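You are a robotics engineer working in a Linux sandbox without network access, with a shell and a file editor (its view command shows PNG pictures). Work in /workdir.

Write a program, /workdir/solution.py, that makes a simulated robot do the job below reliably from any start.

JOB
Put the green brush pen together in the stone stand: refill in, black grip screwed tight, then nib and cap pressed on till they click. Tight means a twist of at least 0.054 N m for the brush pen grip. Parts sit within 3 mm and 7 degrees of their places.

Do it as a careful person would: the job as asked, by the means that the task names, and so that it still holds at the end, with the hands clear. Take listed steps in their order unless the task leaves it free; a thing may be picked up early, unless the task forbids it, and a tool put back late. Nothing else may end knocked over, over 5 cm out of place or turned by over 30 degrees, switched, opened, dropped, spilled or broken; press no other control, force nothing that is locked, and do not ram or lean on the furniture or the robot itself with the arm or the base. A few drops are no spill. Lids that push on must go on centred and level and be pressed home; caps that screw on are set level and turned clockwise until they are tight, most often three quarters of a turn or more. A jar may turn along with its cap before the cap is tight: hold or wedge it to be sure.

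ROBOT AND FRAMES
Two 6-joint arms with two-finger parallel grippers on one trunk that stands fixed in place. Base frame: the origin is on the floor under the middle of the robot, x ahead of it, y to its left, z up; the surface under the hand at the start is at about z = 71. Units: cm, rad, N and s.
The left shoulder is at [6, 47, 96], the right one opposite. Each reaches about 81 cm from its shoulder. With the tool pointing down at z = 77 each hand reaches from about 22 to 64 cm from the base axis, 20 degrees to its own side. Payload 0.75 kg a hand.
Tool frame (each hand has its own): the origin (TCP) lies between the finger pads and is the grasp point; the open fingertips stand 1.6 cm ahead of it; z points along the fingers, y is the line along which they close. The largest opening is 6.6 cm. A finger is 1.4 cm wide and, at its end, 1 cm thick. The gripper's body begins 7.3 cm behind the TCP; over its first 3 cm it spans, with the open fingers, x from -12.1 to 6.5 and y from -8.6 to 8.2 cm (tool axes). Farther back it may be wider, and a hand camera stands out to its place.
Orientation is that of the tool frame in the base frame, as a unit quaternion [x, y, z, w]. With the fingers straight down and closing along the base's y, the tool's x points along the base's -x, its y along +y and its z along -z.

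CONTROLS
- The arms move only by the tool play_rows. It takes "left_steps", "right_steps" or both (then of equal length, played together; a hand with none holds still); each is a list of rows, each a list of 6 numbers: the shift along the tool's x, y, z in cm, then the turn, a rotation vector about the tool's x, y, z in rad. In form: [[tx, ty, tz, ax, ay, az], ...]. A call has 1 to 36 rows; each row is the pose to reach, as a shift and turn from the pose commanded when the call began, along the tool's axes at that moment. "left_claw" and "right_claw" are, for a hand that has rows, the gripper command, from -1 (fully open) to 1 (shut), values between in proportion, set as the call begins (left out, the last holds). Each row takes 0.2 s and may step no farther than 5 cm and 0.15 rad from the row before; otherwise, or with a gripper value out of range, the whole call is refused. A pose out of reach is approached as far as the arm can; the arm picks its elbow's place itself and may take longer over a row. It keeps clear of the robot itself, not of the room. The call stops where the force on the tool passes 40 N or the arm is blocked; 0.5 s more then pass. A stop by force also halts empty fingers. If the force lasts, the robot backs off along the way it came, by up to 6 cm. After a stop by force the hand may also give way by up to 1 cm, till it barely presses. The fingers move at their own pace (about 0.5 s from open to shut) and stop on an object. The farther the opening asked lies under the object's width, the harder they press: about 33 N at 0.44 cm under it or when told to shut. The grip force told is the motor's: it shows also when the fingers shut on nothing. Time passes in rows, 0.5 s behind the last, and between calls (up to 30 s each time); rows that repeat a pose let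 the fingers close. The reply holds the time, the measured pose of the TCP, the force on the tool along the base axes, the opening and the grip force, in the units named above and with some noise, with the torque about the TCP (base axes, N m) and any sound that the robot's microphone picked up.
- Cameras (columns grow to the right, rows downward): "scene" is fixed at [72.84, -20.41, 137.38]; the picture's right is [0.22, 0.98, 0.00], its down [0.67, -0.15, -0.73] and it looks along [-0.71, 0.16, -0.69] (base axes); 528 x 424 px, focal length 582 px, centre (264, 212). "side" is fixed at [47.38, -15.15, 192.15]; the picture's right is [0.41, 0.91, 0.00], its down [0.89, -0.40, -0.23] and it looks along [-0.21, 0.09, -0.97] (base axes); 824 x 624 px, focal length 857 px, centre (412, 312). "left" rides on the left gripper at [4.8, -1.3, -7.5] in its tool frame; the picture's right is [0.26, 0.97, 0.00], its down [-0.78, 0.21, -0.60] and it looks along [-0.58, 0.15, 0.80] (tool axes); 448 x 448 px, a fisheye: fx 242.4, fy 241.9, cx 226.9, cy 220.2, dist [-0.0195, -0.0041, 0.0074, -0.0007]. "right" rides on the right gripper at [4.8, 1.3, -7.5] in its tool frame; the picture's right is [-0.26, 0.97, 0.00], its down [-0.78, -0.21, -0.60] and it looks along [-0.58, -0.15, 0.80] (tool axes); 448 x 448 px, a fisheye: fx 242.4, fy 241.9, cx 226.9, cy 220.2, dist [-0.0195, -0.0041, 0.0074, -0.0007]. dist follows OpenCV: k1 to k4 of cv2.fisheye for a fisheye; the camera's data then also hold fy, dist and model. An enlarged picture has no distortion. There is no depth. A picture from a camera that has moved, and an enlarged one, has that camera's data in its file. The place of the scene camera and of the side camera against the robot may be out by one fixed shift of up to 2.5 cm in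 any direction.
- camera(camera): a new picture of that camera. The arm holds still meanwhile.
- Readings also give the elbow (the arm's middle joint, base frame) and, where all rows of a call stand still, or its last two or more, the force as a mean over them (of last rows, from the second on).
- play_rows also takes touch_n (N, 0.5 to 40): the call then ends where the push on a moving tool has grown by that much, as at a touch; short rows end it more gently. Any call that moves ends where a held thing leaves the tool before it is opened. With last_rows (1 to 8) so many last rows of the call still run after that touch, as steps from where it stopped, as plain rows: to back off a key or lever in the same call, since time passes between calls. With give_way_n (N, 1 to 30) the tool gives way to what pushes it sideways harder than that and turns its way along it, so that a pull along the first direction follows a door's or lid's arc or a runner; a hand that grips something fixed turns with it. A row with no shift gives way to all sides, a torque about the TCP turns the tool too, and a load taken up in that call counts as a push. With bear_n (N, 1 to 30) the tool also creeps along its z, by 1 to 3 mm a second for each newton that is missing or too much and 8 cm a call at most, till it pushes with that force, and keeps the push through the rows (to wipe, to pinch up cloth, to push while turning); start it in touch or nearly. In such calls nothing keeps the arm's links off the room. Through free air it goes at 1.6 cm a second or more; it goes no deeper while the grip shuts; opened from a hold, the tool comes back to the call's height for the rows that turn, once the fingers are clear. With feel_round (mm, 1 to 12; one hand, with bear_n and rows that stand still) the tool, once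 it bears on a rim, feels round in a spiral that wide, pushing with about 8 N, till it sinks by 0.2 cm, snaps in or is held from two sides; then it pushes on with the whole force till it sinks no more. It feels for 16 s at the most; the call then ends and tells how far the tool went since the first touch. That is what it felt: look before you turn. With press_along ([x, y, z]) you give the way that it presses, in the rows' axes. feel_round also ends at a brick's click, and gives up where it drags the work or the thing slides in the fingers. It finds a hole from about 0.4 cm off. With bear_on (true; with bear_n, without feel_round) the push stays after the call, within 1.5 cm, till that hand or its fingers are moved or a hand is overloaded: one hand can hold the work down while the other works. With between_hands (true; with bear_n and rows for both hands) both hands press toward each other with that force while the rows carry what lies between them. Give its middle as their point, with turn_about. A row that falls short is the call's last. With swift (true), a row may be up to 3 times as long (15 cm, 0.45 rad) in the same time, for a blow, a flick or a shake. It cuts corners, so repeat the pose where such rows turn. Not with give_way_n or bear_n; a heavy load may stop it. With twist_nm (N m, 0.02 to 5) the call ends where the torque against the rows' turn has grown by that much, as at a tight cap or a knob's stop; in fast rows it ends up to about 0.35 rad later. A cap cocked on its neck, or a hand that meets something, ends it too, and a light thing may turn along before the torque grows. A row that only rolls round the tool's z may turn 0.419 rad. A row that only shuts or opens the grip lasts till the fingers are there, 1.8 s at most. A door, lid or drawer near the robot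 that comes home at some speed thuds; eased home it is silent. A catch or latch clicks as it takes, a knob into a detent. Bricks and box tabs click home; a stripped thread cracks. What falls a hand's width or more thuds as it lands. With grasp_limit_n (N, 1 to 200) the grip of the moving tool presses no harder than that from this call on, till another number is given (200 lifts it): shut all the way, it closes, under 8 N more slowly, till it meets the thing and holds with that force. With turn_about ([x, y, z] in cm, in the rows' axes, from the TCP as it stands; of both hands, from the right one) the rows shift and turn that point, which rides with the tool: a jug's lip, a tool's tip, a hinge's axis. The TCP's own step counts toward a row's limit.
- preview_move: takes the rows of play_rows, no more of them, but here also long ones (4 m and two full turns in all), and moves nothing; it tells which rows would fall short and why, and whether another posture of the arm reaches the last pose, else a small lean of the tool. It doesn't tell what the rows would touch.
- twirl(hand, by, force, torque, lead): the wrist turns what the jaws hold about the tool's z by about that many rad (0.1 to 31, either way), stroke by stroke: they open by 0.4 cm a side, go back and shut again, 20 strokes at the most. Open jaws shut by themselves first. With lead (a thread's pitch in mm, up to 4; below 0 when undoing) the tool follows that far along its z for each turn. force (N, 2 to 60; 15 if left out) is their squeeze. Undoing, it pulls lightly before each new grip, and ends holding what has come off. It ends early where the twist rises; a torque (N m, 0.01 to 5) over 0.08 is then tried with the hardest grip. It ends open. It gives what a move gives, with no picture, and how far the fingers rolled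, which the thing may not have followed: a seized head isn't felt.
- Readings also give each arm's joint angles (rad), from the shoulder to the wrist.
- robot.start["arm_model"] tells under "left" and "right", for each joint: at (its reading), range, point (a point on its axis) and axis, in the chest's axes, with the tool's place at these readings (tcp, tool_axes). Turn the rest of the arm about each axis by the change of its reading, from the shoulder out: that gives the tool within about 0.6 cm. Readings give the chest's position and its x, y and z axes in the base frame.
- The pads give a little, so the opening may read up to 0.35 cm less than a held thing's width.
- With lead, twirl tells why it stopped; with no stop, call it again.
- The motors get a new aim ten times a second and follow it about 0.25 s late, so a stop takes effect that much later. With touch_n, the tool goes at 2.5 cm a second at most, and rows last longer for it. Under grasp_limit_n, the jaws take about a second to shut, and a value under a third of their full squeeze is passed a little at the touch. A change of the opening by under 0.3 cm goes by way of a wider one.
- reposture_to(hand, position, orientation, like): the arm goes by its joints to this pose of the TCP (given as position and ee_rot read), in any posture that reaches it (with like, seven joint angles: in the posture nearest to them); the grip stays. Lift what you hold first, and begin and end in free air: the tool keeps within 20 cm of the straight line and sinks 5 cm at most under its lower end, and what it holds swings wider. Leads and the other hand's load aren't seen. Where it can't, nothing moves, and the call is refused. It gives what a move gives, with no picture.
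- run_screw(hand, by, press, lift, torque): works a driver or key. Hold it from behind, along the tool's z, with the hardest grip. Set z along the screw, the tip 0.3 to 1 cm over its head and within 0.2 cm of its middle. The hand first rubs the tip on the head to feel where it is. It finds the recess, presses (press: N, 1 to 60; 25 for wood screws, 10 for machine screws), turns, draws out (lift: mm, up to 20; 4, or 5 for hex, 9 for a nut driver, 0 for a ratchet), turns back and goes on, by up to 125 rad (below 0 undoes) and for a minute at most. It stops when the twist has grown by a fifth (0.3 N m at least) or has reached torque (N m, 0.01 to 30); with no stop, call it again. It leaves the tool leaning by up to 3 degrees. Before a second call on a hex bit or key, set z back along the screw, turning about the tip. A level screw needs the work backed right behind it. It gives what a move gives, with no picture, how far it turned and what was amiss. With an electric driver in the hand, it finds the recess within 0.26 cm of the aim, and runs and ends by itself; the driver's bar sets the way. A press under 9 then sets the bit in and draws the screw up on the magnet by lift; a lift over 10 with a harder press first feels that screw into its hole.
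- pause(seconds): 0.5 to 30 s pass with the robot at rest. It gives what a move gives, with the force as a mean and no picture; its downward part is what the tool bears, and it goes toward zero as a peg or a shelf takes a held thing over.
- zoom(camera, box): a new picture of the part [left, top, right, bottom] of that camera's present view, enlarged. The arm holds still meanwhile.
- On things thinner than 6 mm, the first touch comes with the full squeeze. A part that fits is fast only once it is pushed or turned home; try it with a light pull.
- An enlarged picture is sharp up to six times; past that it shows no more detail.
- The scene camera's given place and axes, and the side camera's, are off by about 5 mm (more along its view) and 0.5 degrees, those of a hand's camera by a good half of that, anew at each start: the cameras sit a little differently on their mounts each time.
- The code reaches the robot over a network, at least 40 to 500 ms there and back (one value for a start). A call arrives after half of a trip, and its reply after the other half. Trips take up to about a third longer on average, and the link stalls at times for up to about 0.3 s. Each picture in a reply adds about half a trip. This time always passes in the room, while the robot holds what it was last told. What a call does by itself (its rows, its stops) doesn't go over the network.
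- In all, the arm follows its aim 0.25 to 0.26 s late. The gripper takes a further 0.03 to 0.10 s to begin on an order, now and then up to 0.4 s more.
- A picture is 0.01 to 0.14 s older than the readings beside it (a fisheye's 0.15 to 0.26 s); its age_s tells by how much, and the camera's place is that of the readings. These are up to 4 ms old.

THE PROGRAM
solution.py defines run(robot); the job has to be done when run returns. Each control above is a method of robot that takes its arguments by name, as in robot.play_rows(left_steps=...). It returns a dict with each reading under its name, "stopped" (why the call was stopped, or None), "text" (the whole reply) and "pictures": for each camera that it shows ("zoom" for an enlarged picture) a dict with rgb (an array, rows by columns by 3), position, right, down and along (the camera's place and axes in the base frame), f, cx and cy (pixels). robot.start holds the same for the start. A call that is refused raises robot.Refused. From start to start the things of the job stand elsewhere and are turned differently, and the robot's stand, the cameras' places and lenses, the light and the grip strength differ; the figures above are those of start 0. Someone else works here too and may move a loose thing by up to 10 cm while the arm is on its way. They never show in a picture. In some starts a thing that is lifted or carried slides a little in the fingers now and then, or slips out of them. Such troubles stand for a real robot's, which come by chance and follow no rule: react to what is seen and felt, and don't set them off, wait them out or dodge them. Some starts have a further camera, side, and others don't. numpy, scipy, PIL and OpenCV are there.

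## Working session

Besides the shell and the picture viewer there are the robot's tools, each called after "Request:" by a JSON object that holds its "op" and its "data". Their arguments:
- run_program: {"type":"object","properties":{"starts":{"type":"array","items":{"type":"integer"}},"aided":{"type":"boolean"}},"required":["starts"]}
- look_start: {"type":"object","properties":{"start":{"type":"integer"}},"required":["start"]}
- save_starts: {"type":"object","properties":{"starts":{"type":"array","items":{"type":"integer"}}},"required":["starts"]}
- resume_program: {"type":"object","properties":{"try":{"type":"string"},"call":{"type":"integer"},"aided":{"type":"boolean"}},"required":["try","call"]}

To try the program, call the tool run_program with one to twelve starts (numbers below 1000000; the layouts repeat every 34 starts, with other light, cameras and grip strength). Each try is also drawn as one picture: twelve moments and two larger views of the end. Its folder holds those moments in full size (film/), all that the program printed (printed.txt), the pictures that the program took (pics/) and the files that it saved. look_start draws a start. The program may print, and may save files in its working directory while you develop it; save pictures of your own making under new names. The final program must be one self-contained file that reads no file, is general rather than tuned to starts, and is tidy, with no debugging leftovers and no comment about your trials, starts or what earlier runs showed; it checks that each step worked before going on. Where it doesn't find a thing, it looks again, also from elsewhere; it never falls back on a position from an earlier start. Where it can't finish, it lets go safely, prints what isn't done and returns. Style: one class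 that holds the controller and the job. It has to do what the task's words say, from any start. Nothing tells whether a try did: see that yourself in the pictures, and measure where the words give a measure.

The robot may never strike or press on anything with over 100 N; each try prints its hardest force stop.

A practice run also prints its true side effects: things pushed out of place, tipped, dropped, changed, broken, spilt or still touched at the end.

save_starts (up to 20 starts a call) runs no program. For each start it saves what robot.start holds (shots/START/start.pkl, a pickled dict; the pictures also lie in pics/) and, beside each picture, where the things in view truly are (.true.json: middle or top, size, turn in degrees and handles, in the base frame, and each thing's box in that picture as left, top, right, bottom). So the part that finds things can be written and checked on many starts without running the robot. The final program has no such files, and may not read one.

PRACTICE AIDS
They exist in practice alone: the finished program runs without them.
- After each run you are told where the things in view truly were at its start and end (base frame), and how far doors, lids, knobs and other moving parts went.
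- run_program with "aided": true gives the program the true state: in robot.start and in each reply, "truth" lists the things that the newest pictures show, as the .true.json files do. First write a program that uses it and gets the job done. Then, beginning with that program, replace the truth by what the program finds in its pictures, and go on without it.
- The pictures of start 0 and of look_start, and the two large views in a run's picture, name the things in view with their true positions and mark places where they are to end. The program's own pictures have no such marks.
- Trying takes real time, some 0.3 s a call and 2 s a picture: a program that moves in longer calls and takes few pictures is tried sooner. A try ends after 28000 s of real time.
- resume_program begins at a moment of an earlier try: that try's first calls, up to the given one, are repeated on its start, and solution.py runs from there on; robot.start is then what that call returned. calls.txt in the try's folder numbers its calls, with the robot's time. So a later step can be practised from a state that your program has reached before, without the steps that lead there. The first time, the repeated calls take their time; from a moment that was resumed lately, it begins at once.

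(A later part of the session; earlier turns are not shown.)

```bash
                joints = [self.posture(arm, T, elbow=0.8) for T in poses]
                if all(q is not None for q in joints) and all(
                        self.room(arm, T, 3.4, but=["barrel", *self.mounted()]) > 1 for T in poses):
                    cost = 4 / half + 0.5 * max(strain(joints[1]), lean and strain(joints[0]), lean and strain(joints[2]))
                    plans.append((cost + lean, arm, lean, middle + half, middle - half))
        if not plans:
            raise Setback("no hand can turn the grip")
        return min(plans, key=lambda plan: plan[0])[1:]

    def mounted(self):
        return [name for name, thing in self.things.items() if thing.on == "barrel"]
E
cat > src/g_job.py <<'E'

    # ------------------------------------------------------------ the job

    def prepare(self):
        """Finds the stand, and learns where the cameras and the tools truly are."""
        self.things = {"stand": Record(on=None, at=pose([40, 0, TABLE_Z + STAND_HEIGHT])),
                       "barrel": Record(on="stand", at=BARREL_HOLE),
                       **{name: Record(on="stand", at=pose(part.hole)) for name, part in PARTS.items()}}
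        unsure = [arm for arm in self.arms.values() if not self.calibrate_mount(arm, arm.first_view)]
        if not self.find_stand([arm.first_view for arm in self.arms.values()]):
            self.seek_stand()
        middle = self.place_of("stand")[:3, 3]
        for arm in self.arms.values():
            self.renew_command(arm)
        for swing, low in ((0, -3), (20 * DEG, 3)):
            for arm, side in zip(self.in_turn(), (1, -1)):
                self.travel(arm, self.lookout(arm, middle, swing * (1 if arm.name == "left" else -1), low))
                view = self.shoot(arm)
                if arm in unsure and self.calibrate_mount(arm, view):
                    unsure.remove(arm)
                self.measure([view])

    def in_turn(self):
        """Both arms, the one that is nearer to the pen first."""
        pen = self.on_pen(12)
        return sorted(self.arms.values(), key=lambda arm: np.linalg.norm(self.tool(arm)[:2, 3] - pen[:2]))

    def look_round(self, point, low=0.0):
        """Takes both hands back to overlook a point, and gives their pictures."""
        for arm in self.in_turn():
            goal = self.lookout(arm, point, low=low)
            if np.linalg.norm(gap(goal, self.tool(arm))[:3]) > 1.5:
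                self.travel(arm, goal, None if self.held_by(arm) else FULL_WIDTH)
        return [self.shoot(arm) for arm in self.arms.values()]

    def seek_stand(self):
        """Looks for the stand from several places."""
        for point in ((42, 0), (48, -14), (48, 14), (34, 0), (56, 0)):
            if self.find_stand(self.look_round(np.array([*point, 0.0]), low=-8)):
                return
        raise Setback("the stand is not to be seen")

    def survey(self, wanted=None):
        """Makes sure of the stand and of all loose parts. The wanted one is sought farther too."""
        views = self.look_round(self.place_of("stand")[:3, 3])
        if any(share(self.measure([view]), body="stand")[0] < 0.6 for view in views):
            if not self.find_stand(views):
                self.seek_stand()
            views = self.look_round(self.place_of("stand")[:3, 3])
            if not all([self.measure([view]).good for view in views]):
                raise Setback("the stand's place is not clear")
        stand = self.place_of("stand")
        loose = [name for name, thing in self.things.items() if name in PARTS and thing.on == "stand"]
        for name in loose:
            T = self.place_of(name)
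            if sum(likeness(ground, SHAPES[name], T[None, :3, 3], T[None, :3, 2], 0.25)[0]
                   for ground in self.grounds(views, name)) < 0.1:
                del self.things[name]
        for name in PARTS:
            if name not in self.things:
                self.search(name, views, stand[:3, 3], 20)
        for offset in ((6, -14), (6, 14), (14, 0), (-6, 0), (8, -26), (20, -14), (20, 14)):
            if wanted is None or wanted in self.things:
                return
            point = apply(stand, [*offset, 0])
            views = self.look_round(point, low=-4)
            for view in views:
                self.measure([view])
            self.search(wanted, views, point, 16)
        if wanted not in self.things:
            raise Setback(f"the {wanted} is not to be seen")

    def pick(self, name):
        """Takes hold of a part where it is, and returns the arm that has it."""
        arm, hold = self.plan_pick(name)
        part, tips = PARTS[name], np.array([TIP_X, 0, TIP_Z])
        resting = LOOSE if self.things[name].on == "stand" else UNSEATED

        def goal():
            return self.place_of(name) @ hold

        over = max(apply(self.place_of(name), UP * SHAPES[name].cones[-1][2])[2] - apply(goal(), tips)[2], 1) + 1.3
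        self.travel(arm, raised(goal(), over), part.width + 1.4)
        for height in (0.6, 0):
            if not self.inspect(name, [self.shoot(arm)], resting):
                raise Setback(f"the {name} is no longer where it was")
            if height:
                self.settle(arm, raised(goal(), over), tips, within=0.3, height=0.8)
                self.go(arm, raised(goal(), height))
        if self.settle(arm, goal(), tips, within=0.1, height=0.15) > 0.3:
            raise Setback(f"the fingers can't get round the {name}")
        self.set_width(arm, 0)
        if not -0.4 < arm.width - part.width < 0.2:
            self.set_width(arm, part.width + 1.4)
            raise Setback(f"the fingers missed the {name}")
        self.put(name, arm.name, self.place_of(name))
        self.things[name].at[1, 3] -= apply(self.things[name].at, UP * part.pinch)[1]
        return arm

    def lift(self, arm, name):
        """Draws a part gently out of its hole, or off the place where it rests."""
        foot = self.place_of(name)[:3, 3]
        sunk = self.place_of("stand")[2, 3] - foot[2] if self.place_of(name)[2, 2] > 0.7 else 0
        self.creep(arm, self.things[name].at[:3, 3], foot + UP * (np.clip(sunk, 0.2, 2.5) + 0.2), 9)
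        self.go(arm, raised(self.tool(arm), 2.5), pace=1.2)

    def let_go(self, arm, name, on):
        """Opens the fingers, and only then raises the hand."""
        self.put(name, on, self.place_of(name))
        self.set_width(arm, PARTS[name].width + 1.5)
        self.go(arm, raised(self.tool(arm), 3), pace=1.2)

    def lay_down(self, arm, name):
        """Lays the held part beside the stand."""
        _, T = self.best_laid_down(arm, name, self.things[name].at)
        if T is None:
            raise Setback(f"there is no place to lay the {name} down")
        self.travel(arm, raised(T, 3))
        self.measure([self.shoot(arm)])
        self.go(arm, raised(T, 0.6))
        self.creep(arm, np.array([TIP_X, 0, TIP_Z]), apply(raised(T, -0.3), [TIP_X, 0, TIP_Z]), 1.5)
        self.let_go(arm, name, "stand")

    def over_pen(self, arm, name, height):
        """The tool pose that has the held part in line with the pen, with its foot at that height."""
        P, T = self.place_of(name), self.tool(arm)
        R = align(P[:3, 2], self.place_of("barrel")[:3, 2])
        return pose(self.on_pen(height) + R @ (T[:3, 3] - P[:3, 3]), R @ T[:3, :3])

    def line_up(self, arm, name, height):
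        """Brings the held part in line with the pen, by both hands' pictures."""
        length = SHAPES[name].cones[-1][2]
        for attempt in range(5):
            foot = self.place_of(name)[:3, 3]
            middle = (foot + self.on_pen(height - 1)) / 2
            views = [self.shoot(arm, middle + UP * min(length, 9) / 2, length + 3),
                     self.shoot(self.other(arm), middle + UP * min(length, 7) / 4, min(length, 7) + 3)]
            if not self.inspect(name, views, SLID, barrel=PLAY):
                raise Setback(f"the {name} is not clearly seen in the fingers")
            goal, local = self.over_pen(arm, name, height), self.things[name].at[:3, 3]
            miss = apply(goal, local) - self.place_of(name)[:3, 3]
            near = np.linalg.norm(miss[:2]) < 0.3 and abs(miss[2]) < 0.6 and np.linalg.norm(gap(goal, self.tool(arm))[3:]) < 2.5 * DEG
            if miss[2] < -0.6 and np.linalg.norm(miss[:2]) > 0.3:
                self.go(arm, raised(goal, -miss[2] - 0.3))
            if self.settle(arm, goal, local) < 0.15 and near:
                return
        raise Setback(f"the {name} can't be brought in line with the pen")

    def insert(self, arm, name):
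        """Lowers the held part into its place; tells whether it got there."""
        part, foot = PARTS[name], self.things[name].at[:3, 3]

        def height():
            return apply(inverse(self.place_of("barrel")), self.place_of(name)[:3, 3])[2]

        if name == "refill":
            self.creep(arm, foot, self.on_pen(part.mouth - 1.2), 1.5)
            if height() > part.mouth - 0.8:
                return False
            tips = apply(inverse(self.things[name].at), [TIP_X, 0, TIP_Z])[2]
            self.go(arm, self.over_pen(arm, name, max(part.mouth + 0.9 - tips, part.seat)), pace=0.4, learn=False)
            return True
        if name == "grip":
            self.creep(arm, foot, self.on_pen(part.seat + 0.3), 3)
            return height() < part.seat + 0.75
        self.clicked = False
        self.creep(arm, foot, self.on_pen(part.seat + 0.5), 3, till_click=True)
        if height() > part.seat + 0.8:
            return False
        self.creep(arm, foot, self.on_pen(part.seat - 0.5), 9, till_click=True)
        return True

    def seat_gap(self, name, arms):
        """How far a part stands above its seat on the pen, by these hands' pictures."""
        part = PARTS[name]
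        before = self.things[name].at
        self.things[name].at = pose(UP * np.clip(before[2, 3], part.seat, part.seat + 0.6))
        point = self.on_pen(max(part.seat + 1, 9))
        if not self.inspect(name, [self.shoot(arm, point, 8) for arm in arms], UNSEATED, barrel=PLAY):
            raise Setback(f"the {name} is not seen on the pen")
        return self.things[name].at[2, 3] - part.seat

    def mount(self, name):
        """Puts a part in or on the pen, and checks that it sits there."""
        part = PARTS[name]
        self.survey(name)
        arm = self.arms.get(self.things[name].on)
        if self.things[name].on == "barrel":
            arm = self.pick(name)
            self.insert(arm, name)
        else:
            for _ in range(3):
                if arm is None:
                    arm = self.pick(name)
                    self.lift(arm, name)
                grasp = self.things[name].at
                seated = self.best_over_pen(arm, name, grasp)[1] if grasp[2, 2] < -0.45 else None
                if seated is not None:
                    break
                self.lay_down(arm, name)
                self.survey(name)
                arm = None
            else:
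                raise Setback(f"the {name} can't be held upright")
            hover = raised(seated, part.top - part.seat + 2)
            watcher = self.other(arm)
            self.travel(watcher, self.watch_pose(watcher, self.on_pen(part.mouth), [hover, seated]), FULL_WIDTH)
            self.measure([self.shoot(watcher)])
            self.travel(arm, hover)
            for _ in range(3):
                for height in sorted({part.top, part.mouth}, reverse=True):
                    self.line_up(arm, name, height + 0.5)
                if self.insert(arm, name):
                    break
                self.go(arm, self.over_pen(arm, name, part.top + 1.2))
            else:
                raise Setback(f"the {name} doesn't go into its place")
        clicked = self.clicked
        self.let_go(arm, name, "barrel")
        proud = self.seat_gap(name, [arm, self.other(arm)])
        allowed = {"refill": 0.3, "grip": 0.8}.get(name, 0.25 if clicked and self.clicked else 0.06)
        if proud > allowed:
            raise Setback(f"the {name} is not home")
        if name != "grip":
            self.things[name].at = pose(UP * part.seat)

    def screw_grip(self):
        """Turns the grip clockwise, stroke by stroke, till it is down and tight. The squeeze is
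        limited, so that the fingers slip before the thread could suffer."""
        self.survey()
        arm, lean, first, last = self.plan_strokes()
        watcher, part = self.other(arm), PARTS["grip"]
        across = TIP_X if lean else 0.05
        tips = np.array([across, 0, TIP_Z])

        def at(heading):
            return pinch_pose(apply(self.place_of("grip"), UP * 1.1), tool_axes(heading, lean), across)

        def swing(start, end, load=0):
            if lean:
                path = self.path_to(arm, map(at, np.linspace(start, end, int(abs(end - start) / 0.1) + 2)[1:]), 2.6)
            else:
                path = [arm.q + np.eye(6)[ROLL] * by
                        for by in np.linspace(0, start - end, int(abs(end - start) / 0.39) + 2)[1:]]
            if path is None or not self.follow(arm, path, learn=False, load=load):
                raise Setback("a stroke on the grip was held up")

        middle = (first + last) / 2
        sweep = [at(heading) for heading in (middle, *np.linspace(first, last, 13))]
        self.travel(watcher, self.watch_pose(watcher, self.on_pen(part.seat + 1), sweep), FULL_WIDTH)
        self.measure([self.shoot(watcher)])
        self.travel(arm, raised(at(middle), 4.5), 3.6)
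        self.measure([self.shoot(arm)])
        self.settle(arm, raised(at(middle), 4.5), tips, within=0.3, height=0.8)
        self.go(arm, at(middle))
        self.measure([self.shoot(arm)])
        swing(middle, first)
        left, turned, tests = np.inf, 0.0, 0
        while turned < 14 * np.pi and tests < 6:
            proud = self.seat_gap("grip", [watcher])
            if proud > 0.12 or not turned:
                left = (max(proud, 0) + 0.05) / PITCH_OF_THREAD * 2 * np.pi
            if not turned:
                self.measure([self.shoot(arm)])
            self.settle(arm, at(first), tips, within=0.12 if lean else 0.06, height=0.3)
            self.set_width(arm, 0, force=14 if left > 0 else 20 if tests < 2 else 200)
            if abs(arm.width - part.width) > 0.4:
                self.set_width(arm, 3.6)
                raise Setback("the fingers missed the grip")
            load = self.load_for(arm, tips, 2)
            if left > 0:
                stops = [first, max(last, first - max(left, 1))]
            else:
                stops, tests = np.linspace(first, first - min(first - last, 1.5), 6), tests + 1
            twists = []
            for start, end in zip(stops, stops[1:]):
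                swing(start, end, load)
                twists.append(arm.twist / np.cos(lean))
            turned, left = turned + first - stops[-1], left - (first - stops[-1])
            self.follow(arm, [arm.q], learn=False)
            self.set_width(arm, 3.6)
            if len(twists) > 1 and np.mean(twists[1:]) > 0.08:
                self.go(arm, raised(self.tool(arm), 4), pace=1.2)
                if self.seat_gap("grip", [watcher]) > 0.15:
                    raise Setback("the grip binds before it is down")
                self.things["grip"].at = pose(UP * part.seat)
                return
            swing(stops[-1], first)
        raise Setback("the grip doesn't get tight")

    def withdraw(self):
        """Puts down what is still held, and takes both hands clear."""
        for arm in self.in_turn():
            name = self.held_by(arm)
            if name:
                self.lay_down(arm, name)
        for arm in self.in_turn():
            self.travel(arm, self.lookout(arm, self.place_of("stand")[:3, 3]), FULL_WIDTH)

    def work(self):
        steps = [("finding the stand", self.prepare),
                 ("putting the refill in", lambda: self.mount("refill")),
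                 ("setting the grip on", lambda: self.mount("grip")),
                 ("screwing the grip tight", self.screw_grip),
                 ("pressing the nib on", lambda: self.mount("nib")),
                 ("pressing the cap on", lambda: self.mount("cap"))]
        while steps and self.attempt(*steps[0], tries=5):
            steps.pop(0)
        if not self.attempt("taking the hands clear", self.withdraw, tries=3):
            steps.append(("taking the hands clear", None))
        print("Not done: " + ", ".join(text for text, _ in steps) if steps else "The brush pen is put together.")

    def attempt(self, text, step, tries):
        for _ in range(tries):
            try:
                step()
                return True
            except (Setback, self.robot.Refused) as reason:
                print(f"Setback in {text}: {reason}")
        return False
E
cat > src/h_run.py <<'E'


def run(robot):
    PenAssembly(robot).work()
E
cat > mk.sh <<'E'
cd /workdir; cat src/a_geom.py src/b_model.py src/c_vision.py src/d_tones.py src/e_arm.py src/f_ctrl.py src/g_job.py > eng.py
E
sh mk.sh
cat > t1.py <<'E'
import sys,time
from eng import *
from vt import *
np.set_printoptions(precision=2,suppress=True,linewidth=190)
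class R:
    Refused=KeyError
    def __init__(s,n): s.start=load(n)
def fresh(n):
    d=PenAssembly(R(n))
    d.things = {"stand": Record(on=None, at=pose([40, 0, TABLE_Z + STAND_HEIGHT])),"barrel": Record(on="stand", at=BARREL_HOLE),**{name: Record(on="stand", at=pose(part.hole)) for name, part in PARTS.items()}}
    return d
def true_barrel(n):
    return np.array({**truth(n,'left'),**truth(n,'right'),**truth(n,'scene')}['brush pen barrel']['centre'])
if __name__=='__main__':
  for n in range(int(sys.argv[1]),int(sys.argv[2])):
    d=fresh(n); b=true_barrel(n); t=time.time(); out=[]
    for a in d.arms.values():
        ok=d.calibrate_mount(a,a.first_view)
        T=d.spot_stand(a.first_view)
        out.append(f'{ok} '+('None' if T is None else f'{T[:3,3]-[b[0],b[1],75.6]} {turn_of(T)/DEG}'))
    print(n,b[:2],' | '.join(out),'%.1fs'%(time.time()-t),flush=True)
E
export OMP_NUM_THREADS=1 OPENBLAS_NUM_THREADS=1; python t1.py 0 20 > /tmp/a & python t1.py 20 40 > /tmp/b; wait; cat /tmp/a /tmp/b
```

```text
0 [39. -7.] True [-0.75  0.16  0.07] [-0.85  2.34  1.54] | True [-0.17  0.5   0.22] [ 0.21 -0.17  1.85] 12.0s
1 [34.  8.] True [-1.06  0.16  0.15] [-0.19  2.02  0.01] | True [2.25 1.24 0.13] [-0.39 -3.39 -0.21] 12.7s
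2 [34. -7.] True [-0.46 -0.5   0.23] [-1.05  1.12 -0.01] | True [1.5  0.76 0.16] [ 0.99 -1.49 -1.7 ] 10.7s
3 [44. -7.] True None | True [1.13 0.67 0.49] [ 0.75 -1.6  -1.51] 10.9s
4 [34. -7.] True [-3.26 -0.14  0.59] [-0.86  3.43 -4.09] | True [-0.7   0.23  0.37] [ 1.07  2.42 -1.25] 12.9s
5 [34.  8.] True None | True [-0.35 -0.07 -0.05] [ 0.73  1.01 -0.53] 11.6s
6 [ 39. -12.] True [-0.09 -0.59  0.58] [-1.12  0.39  0.85] | True [0.26 0.59 0.46] [ 1.4   0.41 -1.6 ] 14.4s
7 [44. -2.] True [-0.51  1.11 -0.56] [ 1.78  1.57 -0.71] | True [-0.62  1.69  0.51] [ 1.14 -0.49  1.87] 13.4s
8 [34. -2.] True [ 0.53 -1.01  0.25] [-0.05 -1.4  -1.17] | True [ 0.26 -2.05 -0.75] [-1.82 -0.2   0.17] 14.2s
9 [49. -2.] True None | True [ 0.65 -5.06 -0.8 ] [-2.32  0.61 -3.92] 11.4s
10 [ 44. -12.] True [-0.65 -1.11  0.45] [-0.91 -0.15 -2.15] | True [-1.22  1.06  0.52] [1.65 0.52 2.67] 14.1s
11 [39. -2.] True [-1.31 -1.71  0.55] [-3.17  1.57 -0.26] | True [ 2.42 -2.36 -0.36] [-3.86 -2.37  0.4 ] 13.5s
12 [39. -7.] True [-0.06  0.4  -0.24] [0.23 1.09 2.61] | True [-0.39  1.21  0.86] [ 2.62  1.17 -0.9 ] 14.6s
13 [ 49. -12.] True None | True [ 0.13 -0.07  0.05] [ 1.03  1.46 -3.14] 11.5s
14 [44.  8.] True [-0.1  -2.31  1.03] [-4.77  0.95  3.96] | True [ 0.57 -0.94 -0.77] [-1.23 -0.07 -0.93] 13.6s
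15 [39.  3.] True [-1.08 -1.98  0.91] [-3.49  2.12  1.8 ] | True [-0.4   1.35  0.79] [ 2.55  0.92 -0.91] 15.5s
16 [44. -2.] True [1.3  0.65 0.11] [ 1.54 -0.82  1.73] | True [-0.81 -0.73 -0.38] [ 0.56  0.77 -0.51] 14.5s
17 [34. -2.] True [-0.69 -1.53  0.74] [-2.54  1.    0.61] | True [ 0.02 -0.38 -0.22] [-0.26 -0.51  1.2 ] 14.3s
18 [49. -2.] True None | True None 12.0s
19 [ 44. -12.] True None | True [-2.17 -2.11 -1.57] [-2.71  0.81  4.38] 13.3s
20 [39. -2.] True [-0.91 -0.39 -0.01] [-0.44  1.08 -1.83] | True [ 0.31 -0.68 -0.22] [-1.24 -0.34  0.18] 12.3s
21 [39. -7.] True [-1.4   0.92 -0.33] [-0.71  5.49  3.18] | True [ 0.71 -0.94 -0.45] [-1.13 -0.71  0.43] 13.4s
22 [ 49. -12.] True None | True None 10.8s
23 [44.  8.] True [ 1.89  1.96 -0.61] [ 2.22 -1.11  2.74] | True [1.54 0.73 0.58] [ 0.12 -2.79 -0.78] 11.8s
24 [39.  3.] True [-0.42 -0.9   0.11] [ 0.3  -0.33 -2.23] | True [ 1.54 -0.62 -0.36] [-1.97 -3.19  1.33] 12.9s
25 [ 44. -12.] True [-0.14 -0.54  0.39] [-0.73  0.57  0.59] | True None 11.0s
26 [39. -2.] True [-2.29  2.42 -1.47] [ 2.19  2.98 -1.79] | True [0.66 0.02 0.21] [ 1.01  0.72 -3.21] 14.2s
27 [39. -7.] True [-1.61 -0.52  0.33] [-1.44  2.67 -1.67] | True [-0.54  1.35  0.86] [ 3.19  1.49 -2.02] 14.7s
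28 [ 49. -12.] True None | True [ 0.72 -1.77 -0.67] [-1.39 -1.54  0.21] 12.4s
29 [44.  8.] True [ 0.41  0.73 -0.74] [ 1.83 -1.33 -1.1 ] | True [-0.95  0.34  0.45] [ 1.29  1.44 -0.46] 14.2s
30 [39.  3.] True [ 0.42 -0.78  0.17] [-0.14 -0.76 -0.58] | True [ 1.14 -1.2  -0.42] [-1.98 -1.87 -0.75] 14.2s
31 [44.  8.] True None | True [-0.65 -0.32 -0.16] [-0.93  0.03  1.67] 11.9s
32 [39.  3.] True [ 0.98  1.83 -0.68] [ 3.61 -1.94 -2.92] | True [-0.36  2.12  1.1 ] [ 2.8   0.34 -1.89] 13.9s
33 [39.  3.] True [-1.98 -0.9   0.49] [-1.47  1.59 -2.26] | True [-0.25 -0.11 -0.2 ] [ 0.42  0.19 -0.05] 12.2s
34 [39. -7.] True [-0.96 -0.13  0.24] [-1.18  2.8   1.59] | True [-0.19  0.4   0.24] [ 0.19 -0.26  1.76] 14.6s
35 [34.  8.] True [-0.99 -0.28  0.25] [-0.82  0.39 -0.22] | True [ 1.8   1.04 -0.63] [ 0.13 -4.77  0.12] 14.2s
36 [34. -7.] True [-0.57 -0.74  0.06] [-1.2   0.65 -0.33] | True [1.28 0.99 0.44] [ 1.99 -1.13 -1.62] 13.9s
37 [44. -7.] True None | True [1.11 0.5  0.73] [ 0.42 -1.94 -1.59] 12.4s
38 [34. -7.] True [-3.64 -0.48  0.03] [-1.13  3.44 -4.01] | True [-0.91 -0.25 -0.  ] [ 0.69  1.09 -0.9 ] 15.6s
39 [34.  8.] True [ 1.98  1.57 -1.44] [ 1.89 -3.01 -0.74] | True [-0.27 -0.07  0.02] [ 0.62  0.71 -0.27] 14.2s
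```

```bash
cd /workdir; ls; wc -l src/*.py
```

```text
__pycache__
a1.py
a2.py
a3.py
a4.py
an1.py
an2.py
an3.py
an4.py
devx.py
dl.py
eng.py
g1.pkl
kin.py
mk.sh
mkx.sh
old
ov.py
p1.pkl
p2.pkl
pf.py
pics
pm.py
runs
sh1.py
shots
solution.py
src
start0
t1.py
v
vt.py
x1.py
x2.py
x3.py
x4.py
x5.py
x6.py
x7.py
x8.py
   88 src/a_geom.py
   84 src/b_model.py
  362 src/c_vision.py
    3 src/d_tones.py
  120 src/e_arm.py
  622 src/f_ctrl.py
  320 src/g_job.py
    4 src/h_run.py
 1603 total
```

```bash
cd /workdir; cat src/a_geom.py src/b_model.py
```

```text
"""Puts a brush pen together in its stone stand: refill, grip, nib and cap.

The arms' readings are degrees and millimetres off, so everything fine is measured
by fitting models of the stand, the parts and the fingers to the edges in the
pictures of the two hand cameras. Lengths are in cm, angles in rad, poses are 4 x 4.
"""
from itertools import product
from types import SimpleNamespace as Record

import cv2
import numpy as np
from scipy.spatial import ConvexHull
from scipy.spatial.transform import Rotation

UP = np.array([0.0, 0.0, 1.0])
DEG = np.pi / 180


# ---------------------------------------------------------------- poses

def unit(v):
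    v = np.asarray(v, float)
    return v / (np.linalg.norm(v, axis=-1, keepdims=True) + 1e-12)


def turn(vector):
    """Rotation matrix of a rotation vector."""
    return cv2.Rodrigues(np.asarray(vector, float))[0]


def turn_of(matrix):
    return Rotation.from_matrix(matrix[:3, :3]).as_rotvec()


def pose(position=(0, 0, 0), rotation=None):
    T = np.eye(4)
    T[:3, 3] = position
    if rotation is not None:
        T[:3, :3] = rotation
    return T


def inverse(T):
    return pose(-T[:3, :3].T @ T[:3, 3], T[:3, :3].T)


def apply(T, points):
    return np.asarray(points, float) @ T[:3, :3].T + T[:3, 3]


def nudge(T, step):
    """T shifted by step[:3] and turned about its own origin by step[3:], in the outer axes."""
    return pose(T[:3, 3] + step[:3], turn(step[3:]) @ T[:3, :3])


def raised(T, by):
    return pose(T[:3, 3] + UP * by, T[:3, :3])


def gap(A, B):
    """The step that nudges B onto A."""
    return np.r_[A[:3, 3] - B[:3, 3], turn_of(A[:3, :3] @ B[:3, :3].T)]


def align(a, b):
    """The least rotation that takes direction a to direction b."""
    a, b = unit(a), unit(b)
    axis = np.cross(a, b)
    if np.linalg.norm(axis) < 1e-9 and a @ b < 0:
        axis = np.cross(a, [0.36, 0.48, 0.8])
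    return turn(unit(axis) * np.arccos(np.clip(a @ b, -1, 1)))


def frame(z, y):
    """The rotation with this z axis whose y axis lies nearest to `y`."""
    x = unit(np.cross(y, z))
    return np.array([x, np.cross(unit(z), x), unit(z)]).T


def level(heading):
    """The level direction, or directions, at a heading."""
    return np.stack([np.cos(heading), np.sin(heading), 0 * heading], -1)


def angle(a, b):
    return float(np.arccos(np.clip(unit(a) @ unit(b), -1, 1)))


# ---------------------------------------------------------------- shapes

TABLE, STONE, GREEN, BRASS, BLACK, WHITE, METAL = range(7)
COLOURS = [(150, 152, 155), (125, 112, 98), (28, 75, 45), (135, 100, 35), (26, 25, 25),
           (165, 160, 155), (32, 32, 33)]
TIP_X, TIP_Z = 0.36, 1.44            # middle of the fingertips' edge in the tool frame
FULL_WIDTH = 6.6
TABLE_Z, STAND_HEIGHT = 71.0, 4.6


def shape(cones=(), rims=(), blocks=(), lines=(), sparse=1.0):
    """A body of cones (z0, r0, z1, r1, material) and convex blocks (corners, material), with
    the rims (z, r) and straight lines that show as edges."""
    skin = {tuple(np.add(a, b) / 2) for corners, _ in blocks for a in corners for b in corners}
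    return Record(cones=list(cones), rims=list(rims), lines=list(lines), sparse=sparse, skin=np.array(list(skin)),
                  blocks=[(np.unique(ConvexHull(c).equations.round(6), axis=0), m) for c, m in blocks])


def box(xs, ys, zs):
    return [(x, y, z) for x in xs for y in ys for z in zs]


def prism(corners, z0, z1):
    """Corners and edges of an upright prism; the lower ring's edges come first."""
    low, high = ([(x, y, z) for x, y in corners] for z in (z0, z1))
    rings = [(ring[i - 1], ring[i]) for ring in (low, high) for i in range(len(corners))]
    return low + high, rings + list(zip(low, high))


def stand_shape():
    """The stand, with its origin on top at the barrel's hole and the groove on its -x side."""
    corners, lines = prism([(-7.6, -12), (3.6, -12), (3.6, 12), (-7.6, 12)], -STAND_HEIGHT, 0)
    groove = [(-5 + end * 1.03 * np.cos(a), end * (8.85 + 1.03 * np.sin(a)), 0)
              for end in (1, -1) for a in np.linspace(0, np.pi, 7)]
    lines = lines[4:] + [(groove[i - 1], groove[i]) for i in range(len(groove))]
    return shape(blocks=[(corners, STONE)], lines=lines, sparse=1.5)


def barrel_shape():
    corners, lines = prism([(0.9 * np.cos(a), 0.9 * np.sin(a)) for a in np.arange(6) * np.pi / 3], 0, 8.22)
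    return shape([(8.22, 0.68, 9.16, 0.68, BRASS)], [(8.22, 0.68), (9.16, 0.68)], [(corners, GREEN)], lines[6:])


def finger_shape(side):
    """A finger, from the plane of its tip's inner edge."""
    tip = [(x, side * y, TIP_Z) for x, y in ((-0.13, -0.02), (0.85, -0.02), (0.85, 0.13), (-0.13, 0.13))]
    waist = [(x, side * y, -3.5) for x, y in ((-1.93, 0.48), (1.81, 0.48), (1.81, 2.35), (-1.93, 2.35))]
    root = box((-3.2, 2.6), (side * 0.7, side * 3.1), (-7.3, -5.0))
    lines = [(tip[i - 1], tip[i]) for i in range(4)]
    lines += [(a, 0.3 * np.array(a) + 0.7 * np.array(b)) for a, b in zip(tip, waist)]
    return shape(blocks=[(tip + waist, METAL), (waist + root, METAL)], lines=lines)


SHAPES = {
    "stand": stand_shape(),
    "barrel": barrel_shape(),
    "refill": shape([(0, 0.505, 10, 0.505, WHITE), (10, 0.4, 10.03, 0.4, BLACK)], [(0, 0.505), (10.03, 0.4)]),
    "grip": shape([(0, 0.885, 2.4, 0.885, BLACK), (2.4, 0.69, 3.78, 0.69, BLACK),
                   (3.78, 0.69, 4.5, 0.53, BLACK)], [(0, 0.885), (2.4, 0.885), (4.5, 0.53)]),
    "nib": shape([(0, 0.29, 1.5, 0.29, WHITE), (1.5, 0.49, 2.55, 0.49, BRASS),
                  (2.55, 0.49, 2.75, 0.39, BRASS), (2.75, 0.28, 3.15, 0.325, BLACK),
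                  (3.15, 0.325, 3.75, 0.23, BLACK), (3.75, 0.23, 4.5, 0.02, BLACK)],
                 [(0, 0.26), (1.5, 0.49), (2.55, 0.49), (2.75, 0.28)]),
    "cap": shape([(0, 0.935, 0.15, 0.935, GREEN), (0.15, 0.935, 0.42, 0.935, BRASS),
                  (0.42, 0.935, 5.58, 0.935, GREEN)], [(0, 0.935), (0.42, 0.935), (5.58, 0.92)]),
}
FINGERS = {side: finger_shape(side) for side in (1, -1)}
PALM = shape(blocks=[(corners, METAL) for corners in (
    box((-3.7, 1.9), (-8.5, 8.5), (-11, -7.3)), box((1.9, 6.5), (-2.3, 2.3), (-10.2, -7.3)),
    box((-12.2, -3.7), (-2.6, 2.6), (-14.7, -9)), box((-4.2, 3), (-3.2, 3.2), (-23, -10)))])
BOARD = shape(blocks=[(box((-20, 18.5), (-60, 60), (79, 85)), METAL)])      # the arms stand on it
POST = shape([(0, 0.85, 5.4, 0.85, GREEN), (5.4, 0.68, 6.35, 0.68, BRASS)])  # what shows of the barrel
BARREL_HOLE = pose([0, 0, -2.8])
PITCH_OF_THREAD = 0.15

# For each part, in the order of the job: where its foot stands in the stand, how far above the
# foot it is pinched and how thick it is there; and, as heights on the barrel, the top of the pen
# before the part goes on, the mouth that it has to find, and where its foot ends up.
PARTS = {
    "refill": Record(hole=(0, 9.6, -2.4), pinch=8.3, width=1.0, top=9.16, mouth=9.16, seat=0.3),
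    "grip": Record(hole=(0, -5, -0.7), pinch=1.2, width=1.77, top=10.33, mouth=10.33, seat=8.22),
    "nib": Record(hole=(0, 5, -1.5), pinch=2.1, width=0.98, top=12.72, mouth=12.72, seat=11.22),
    "cap": Record(hole=(0, -9.6, -1.0), pinch=2.2, width=1.87, top=15.72, mouth=12.72, seat=10.62),
}
```

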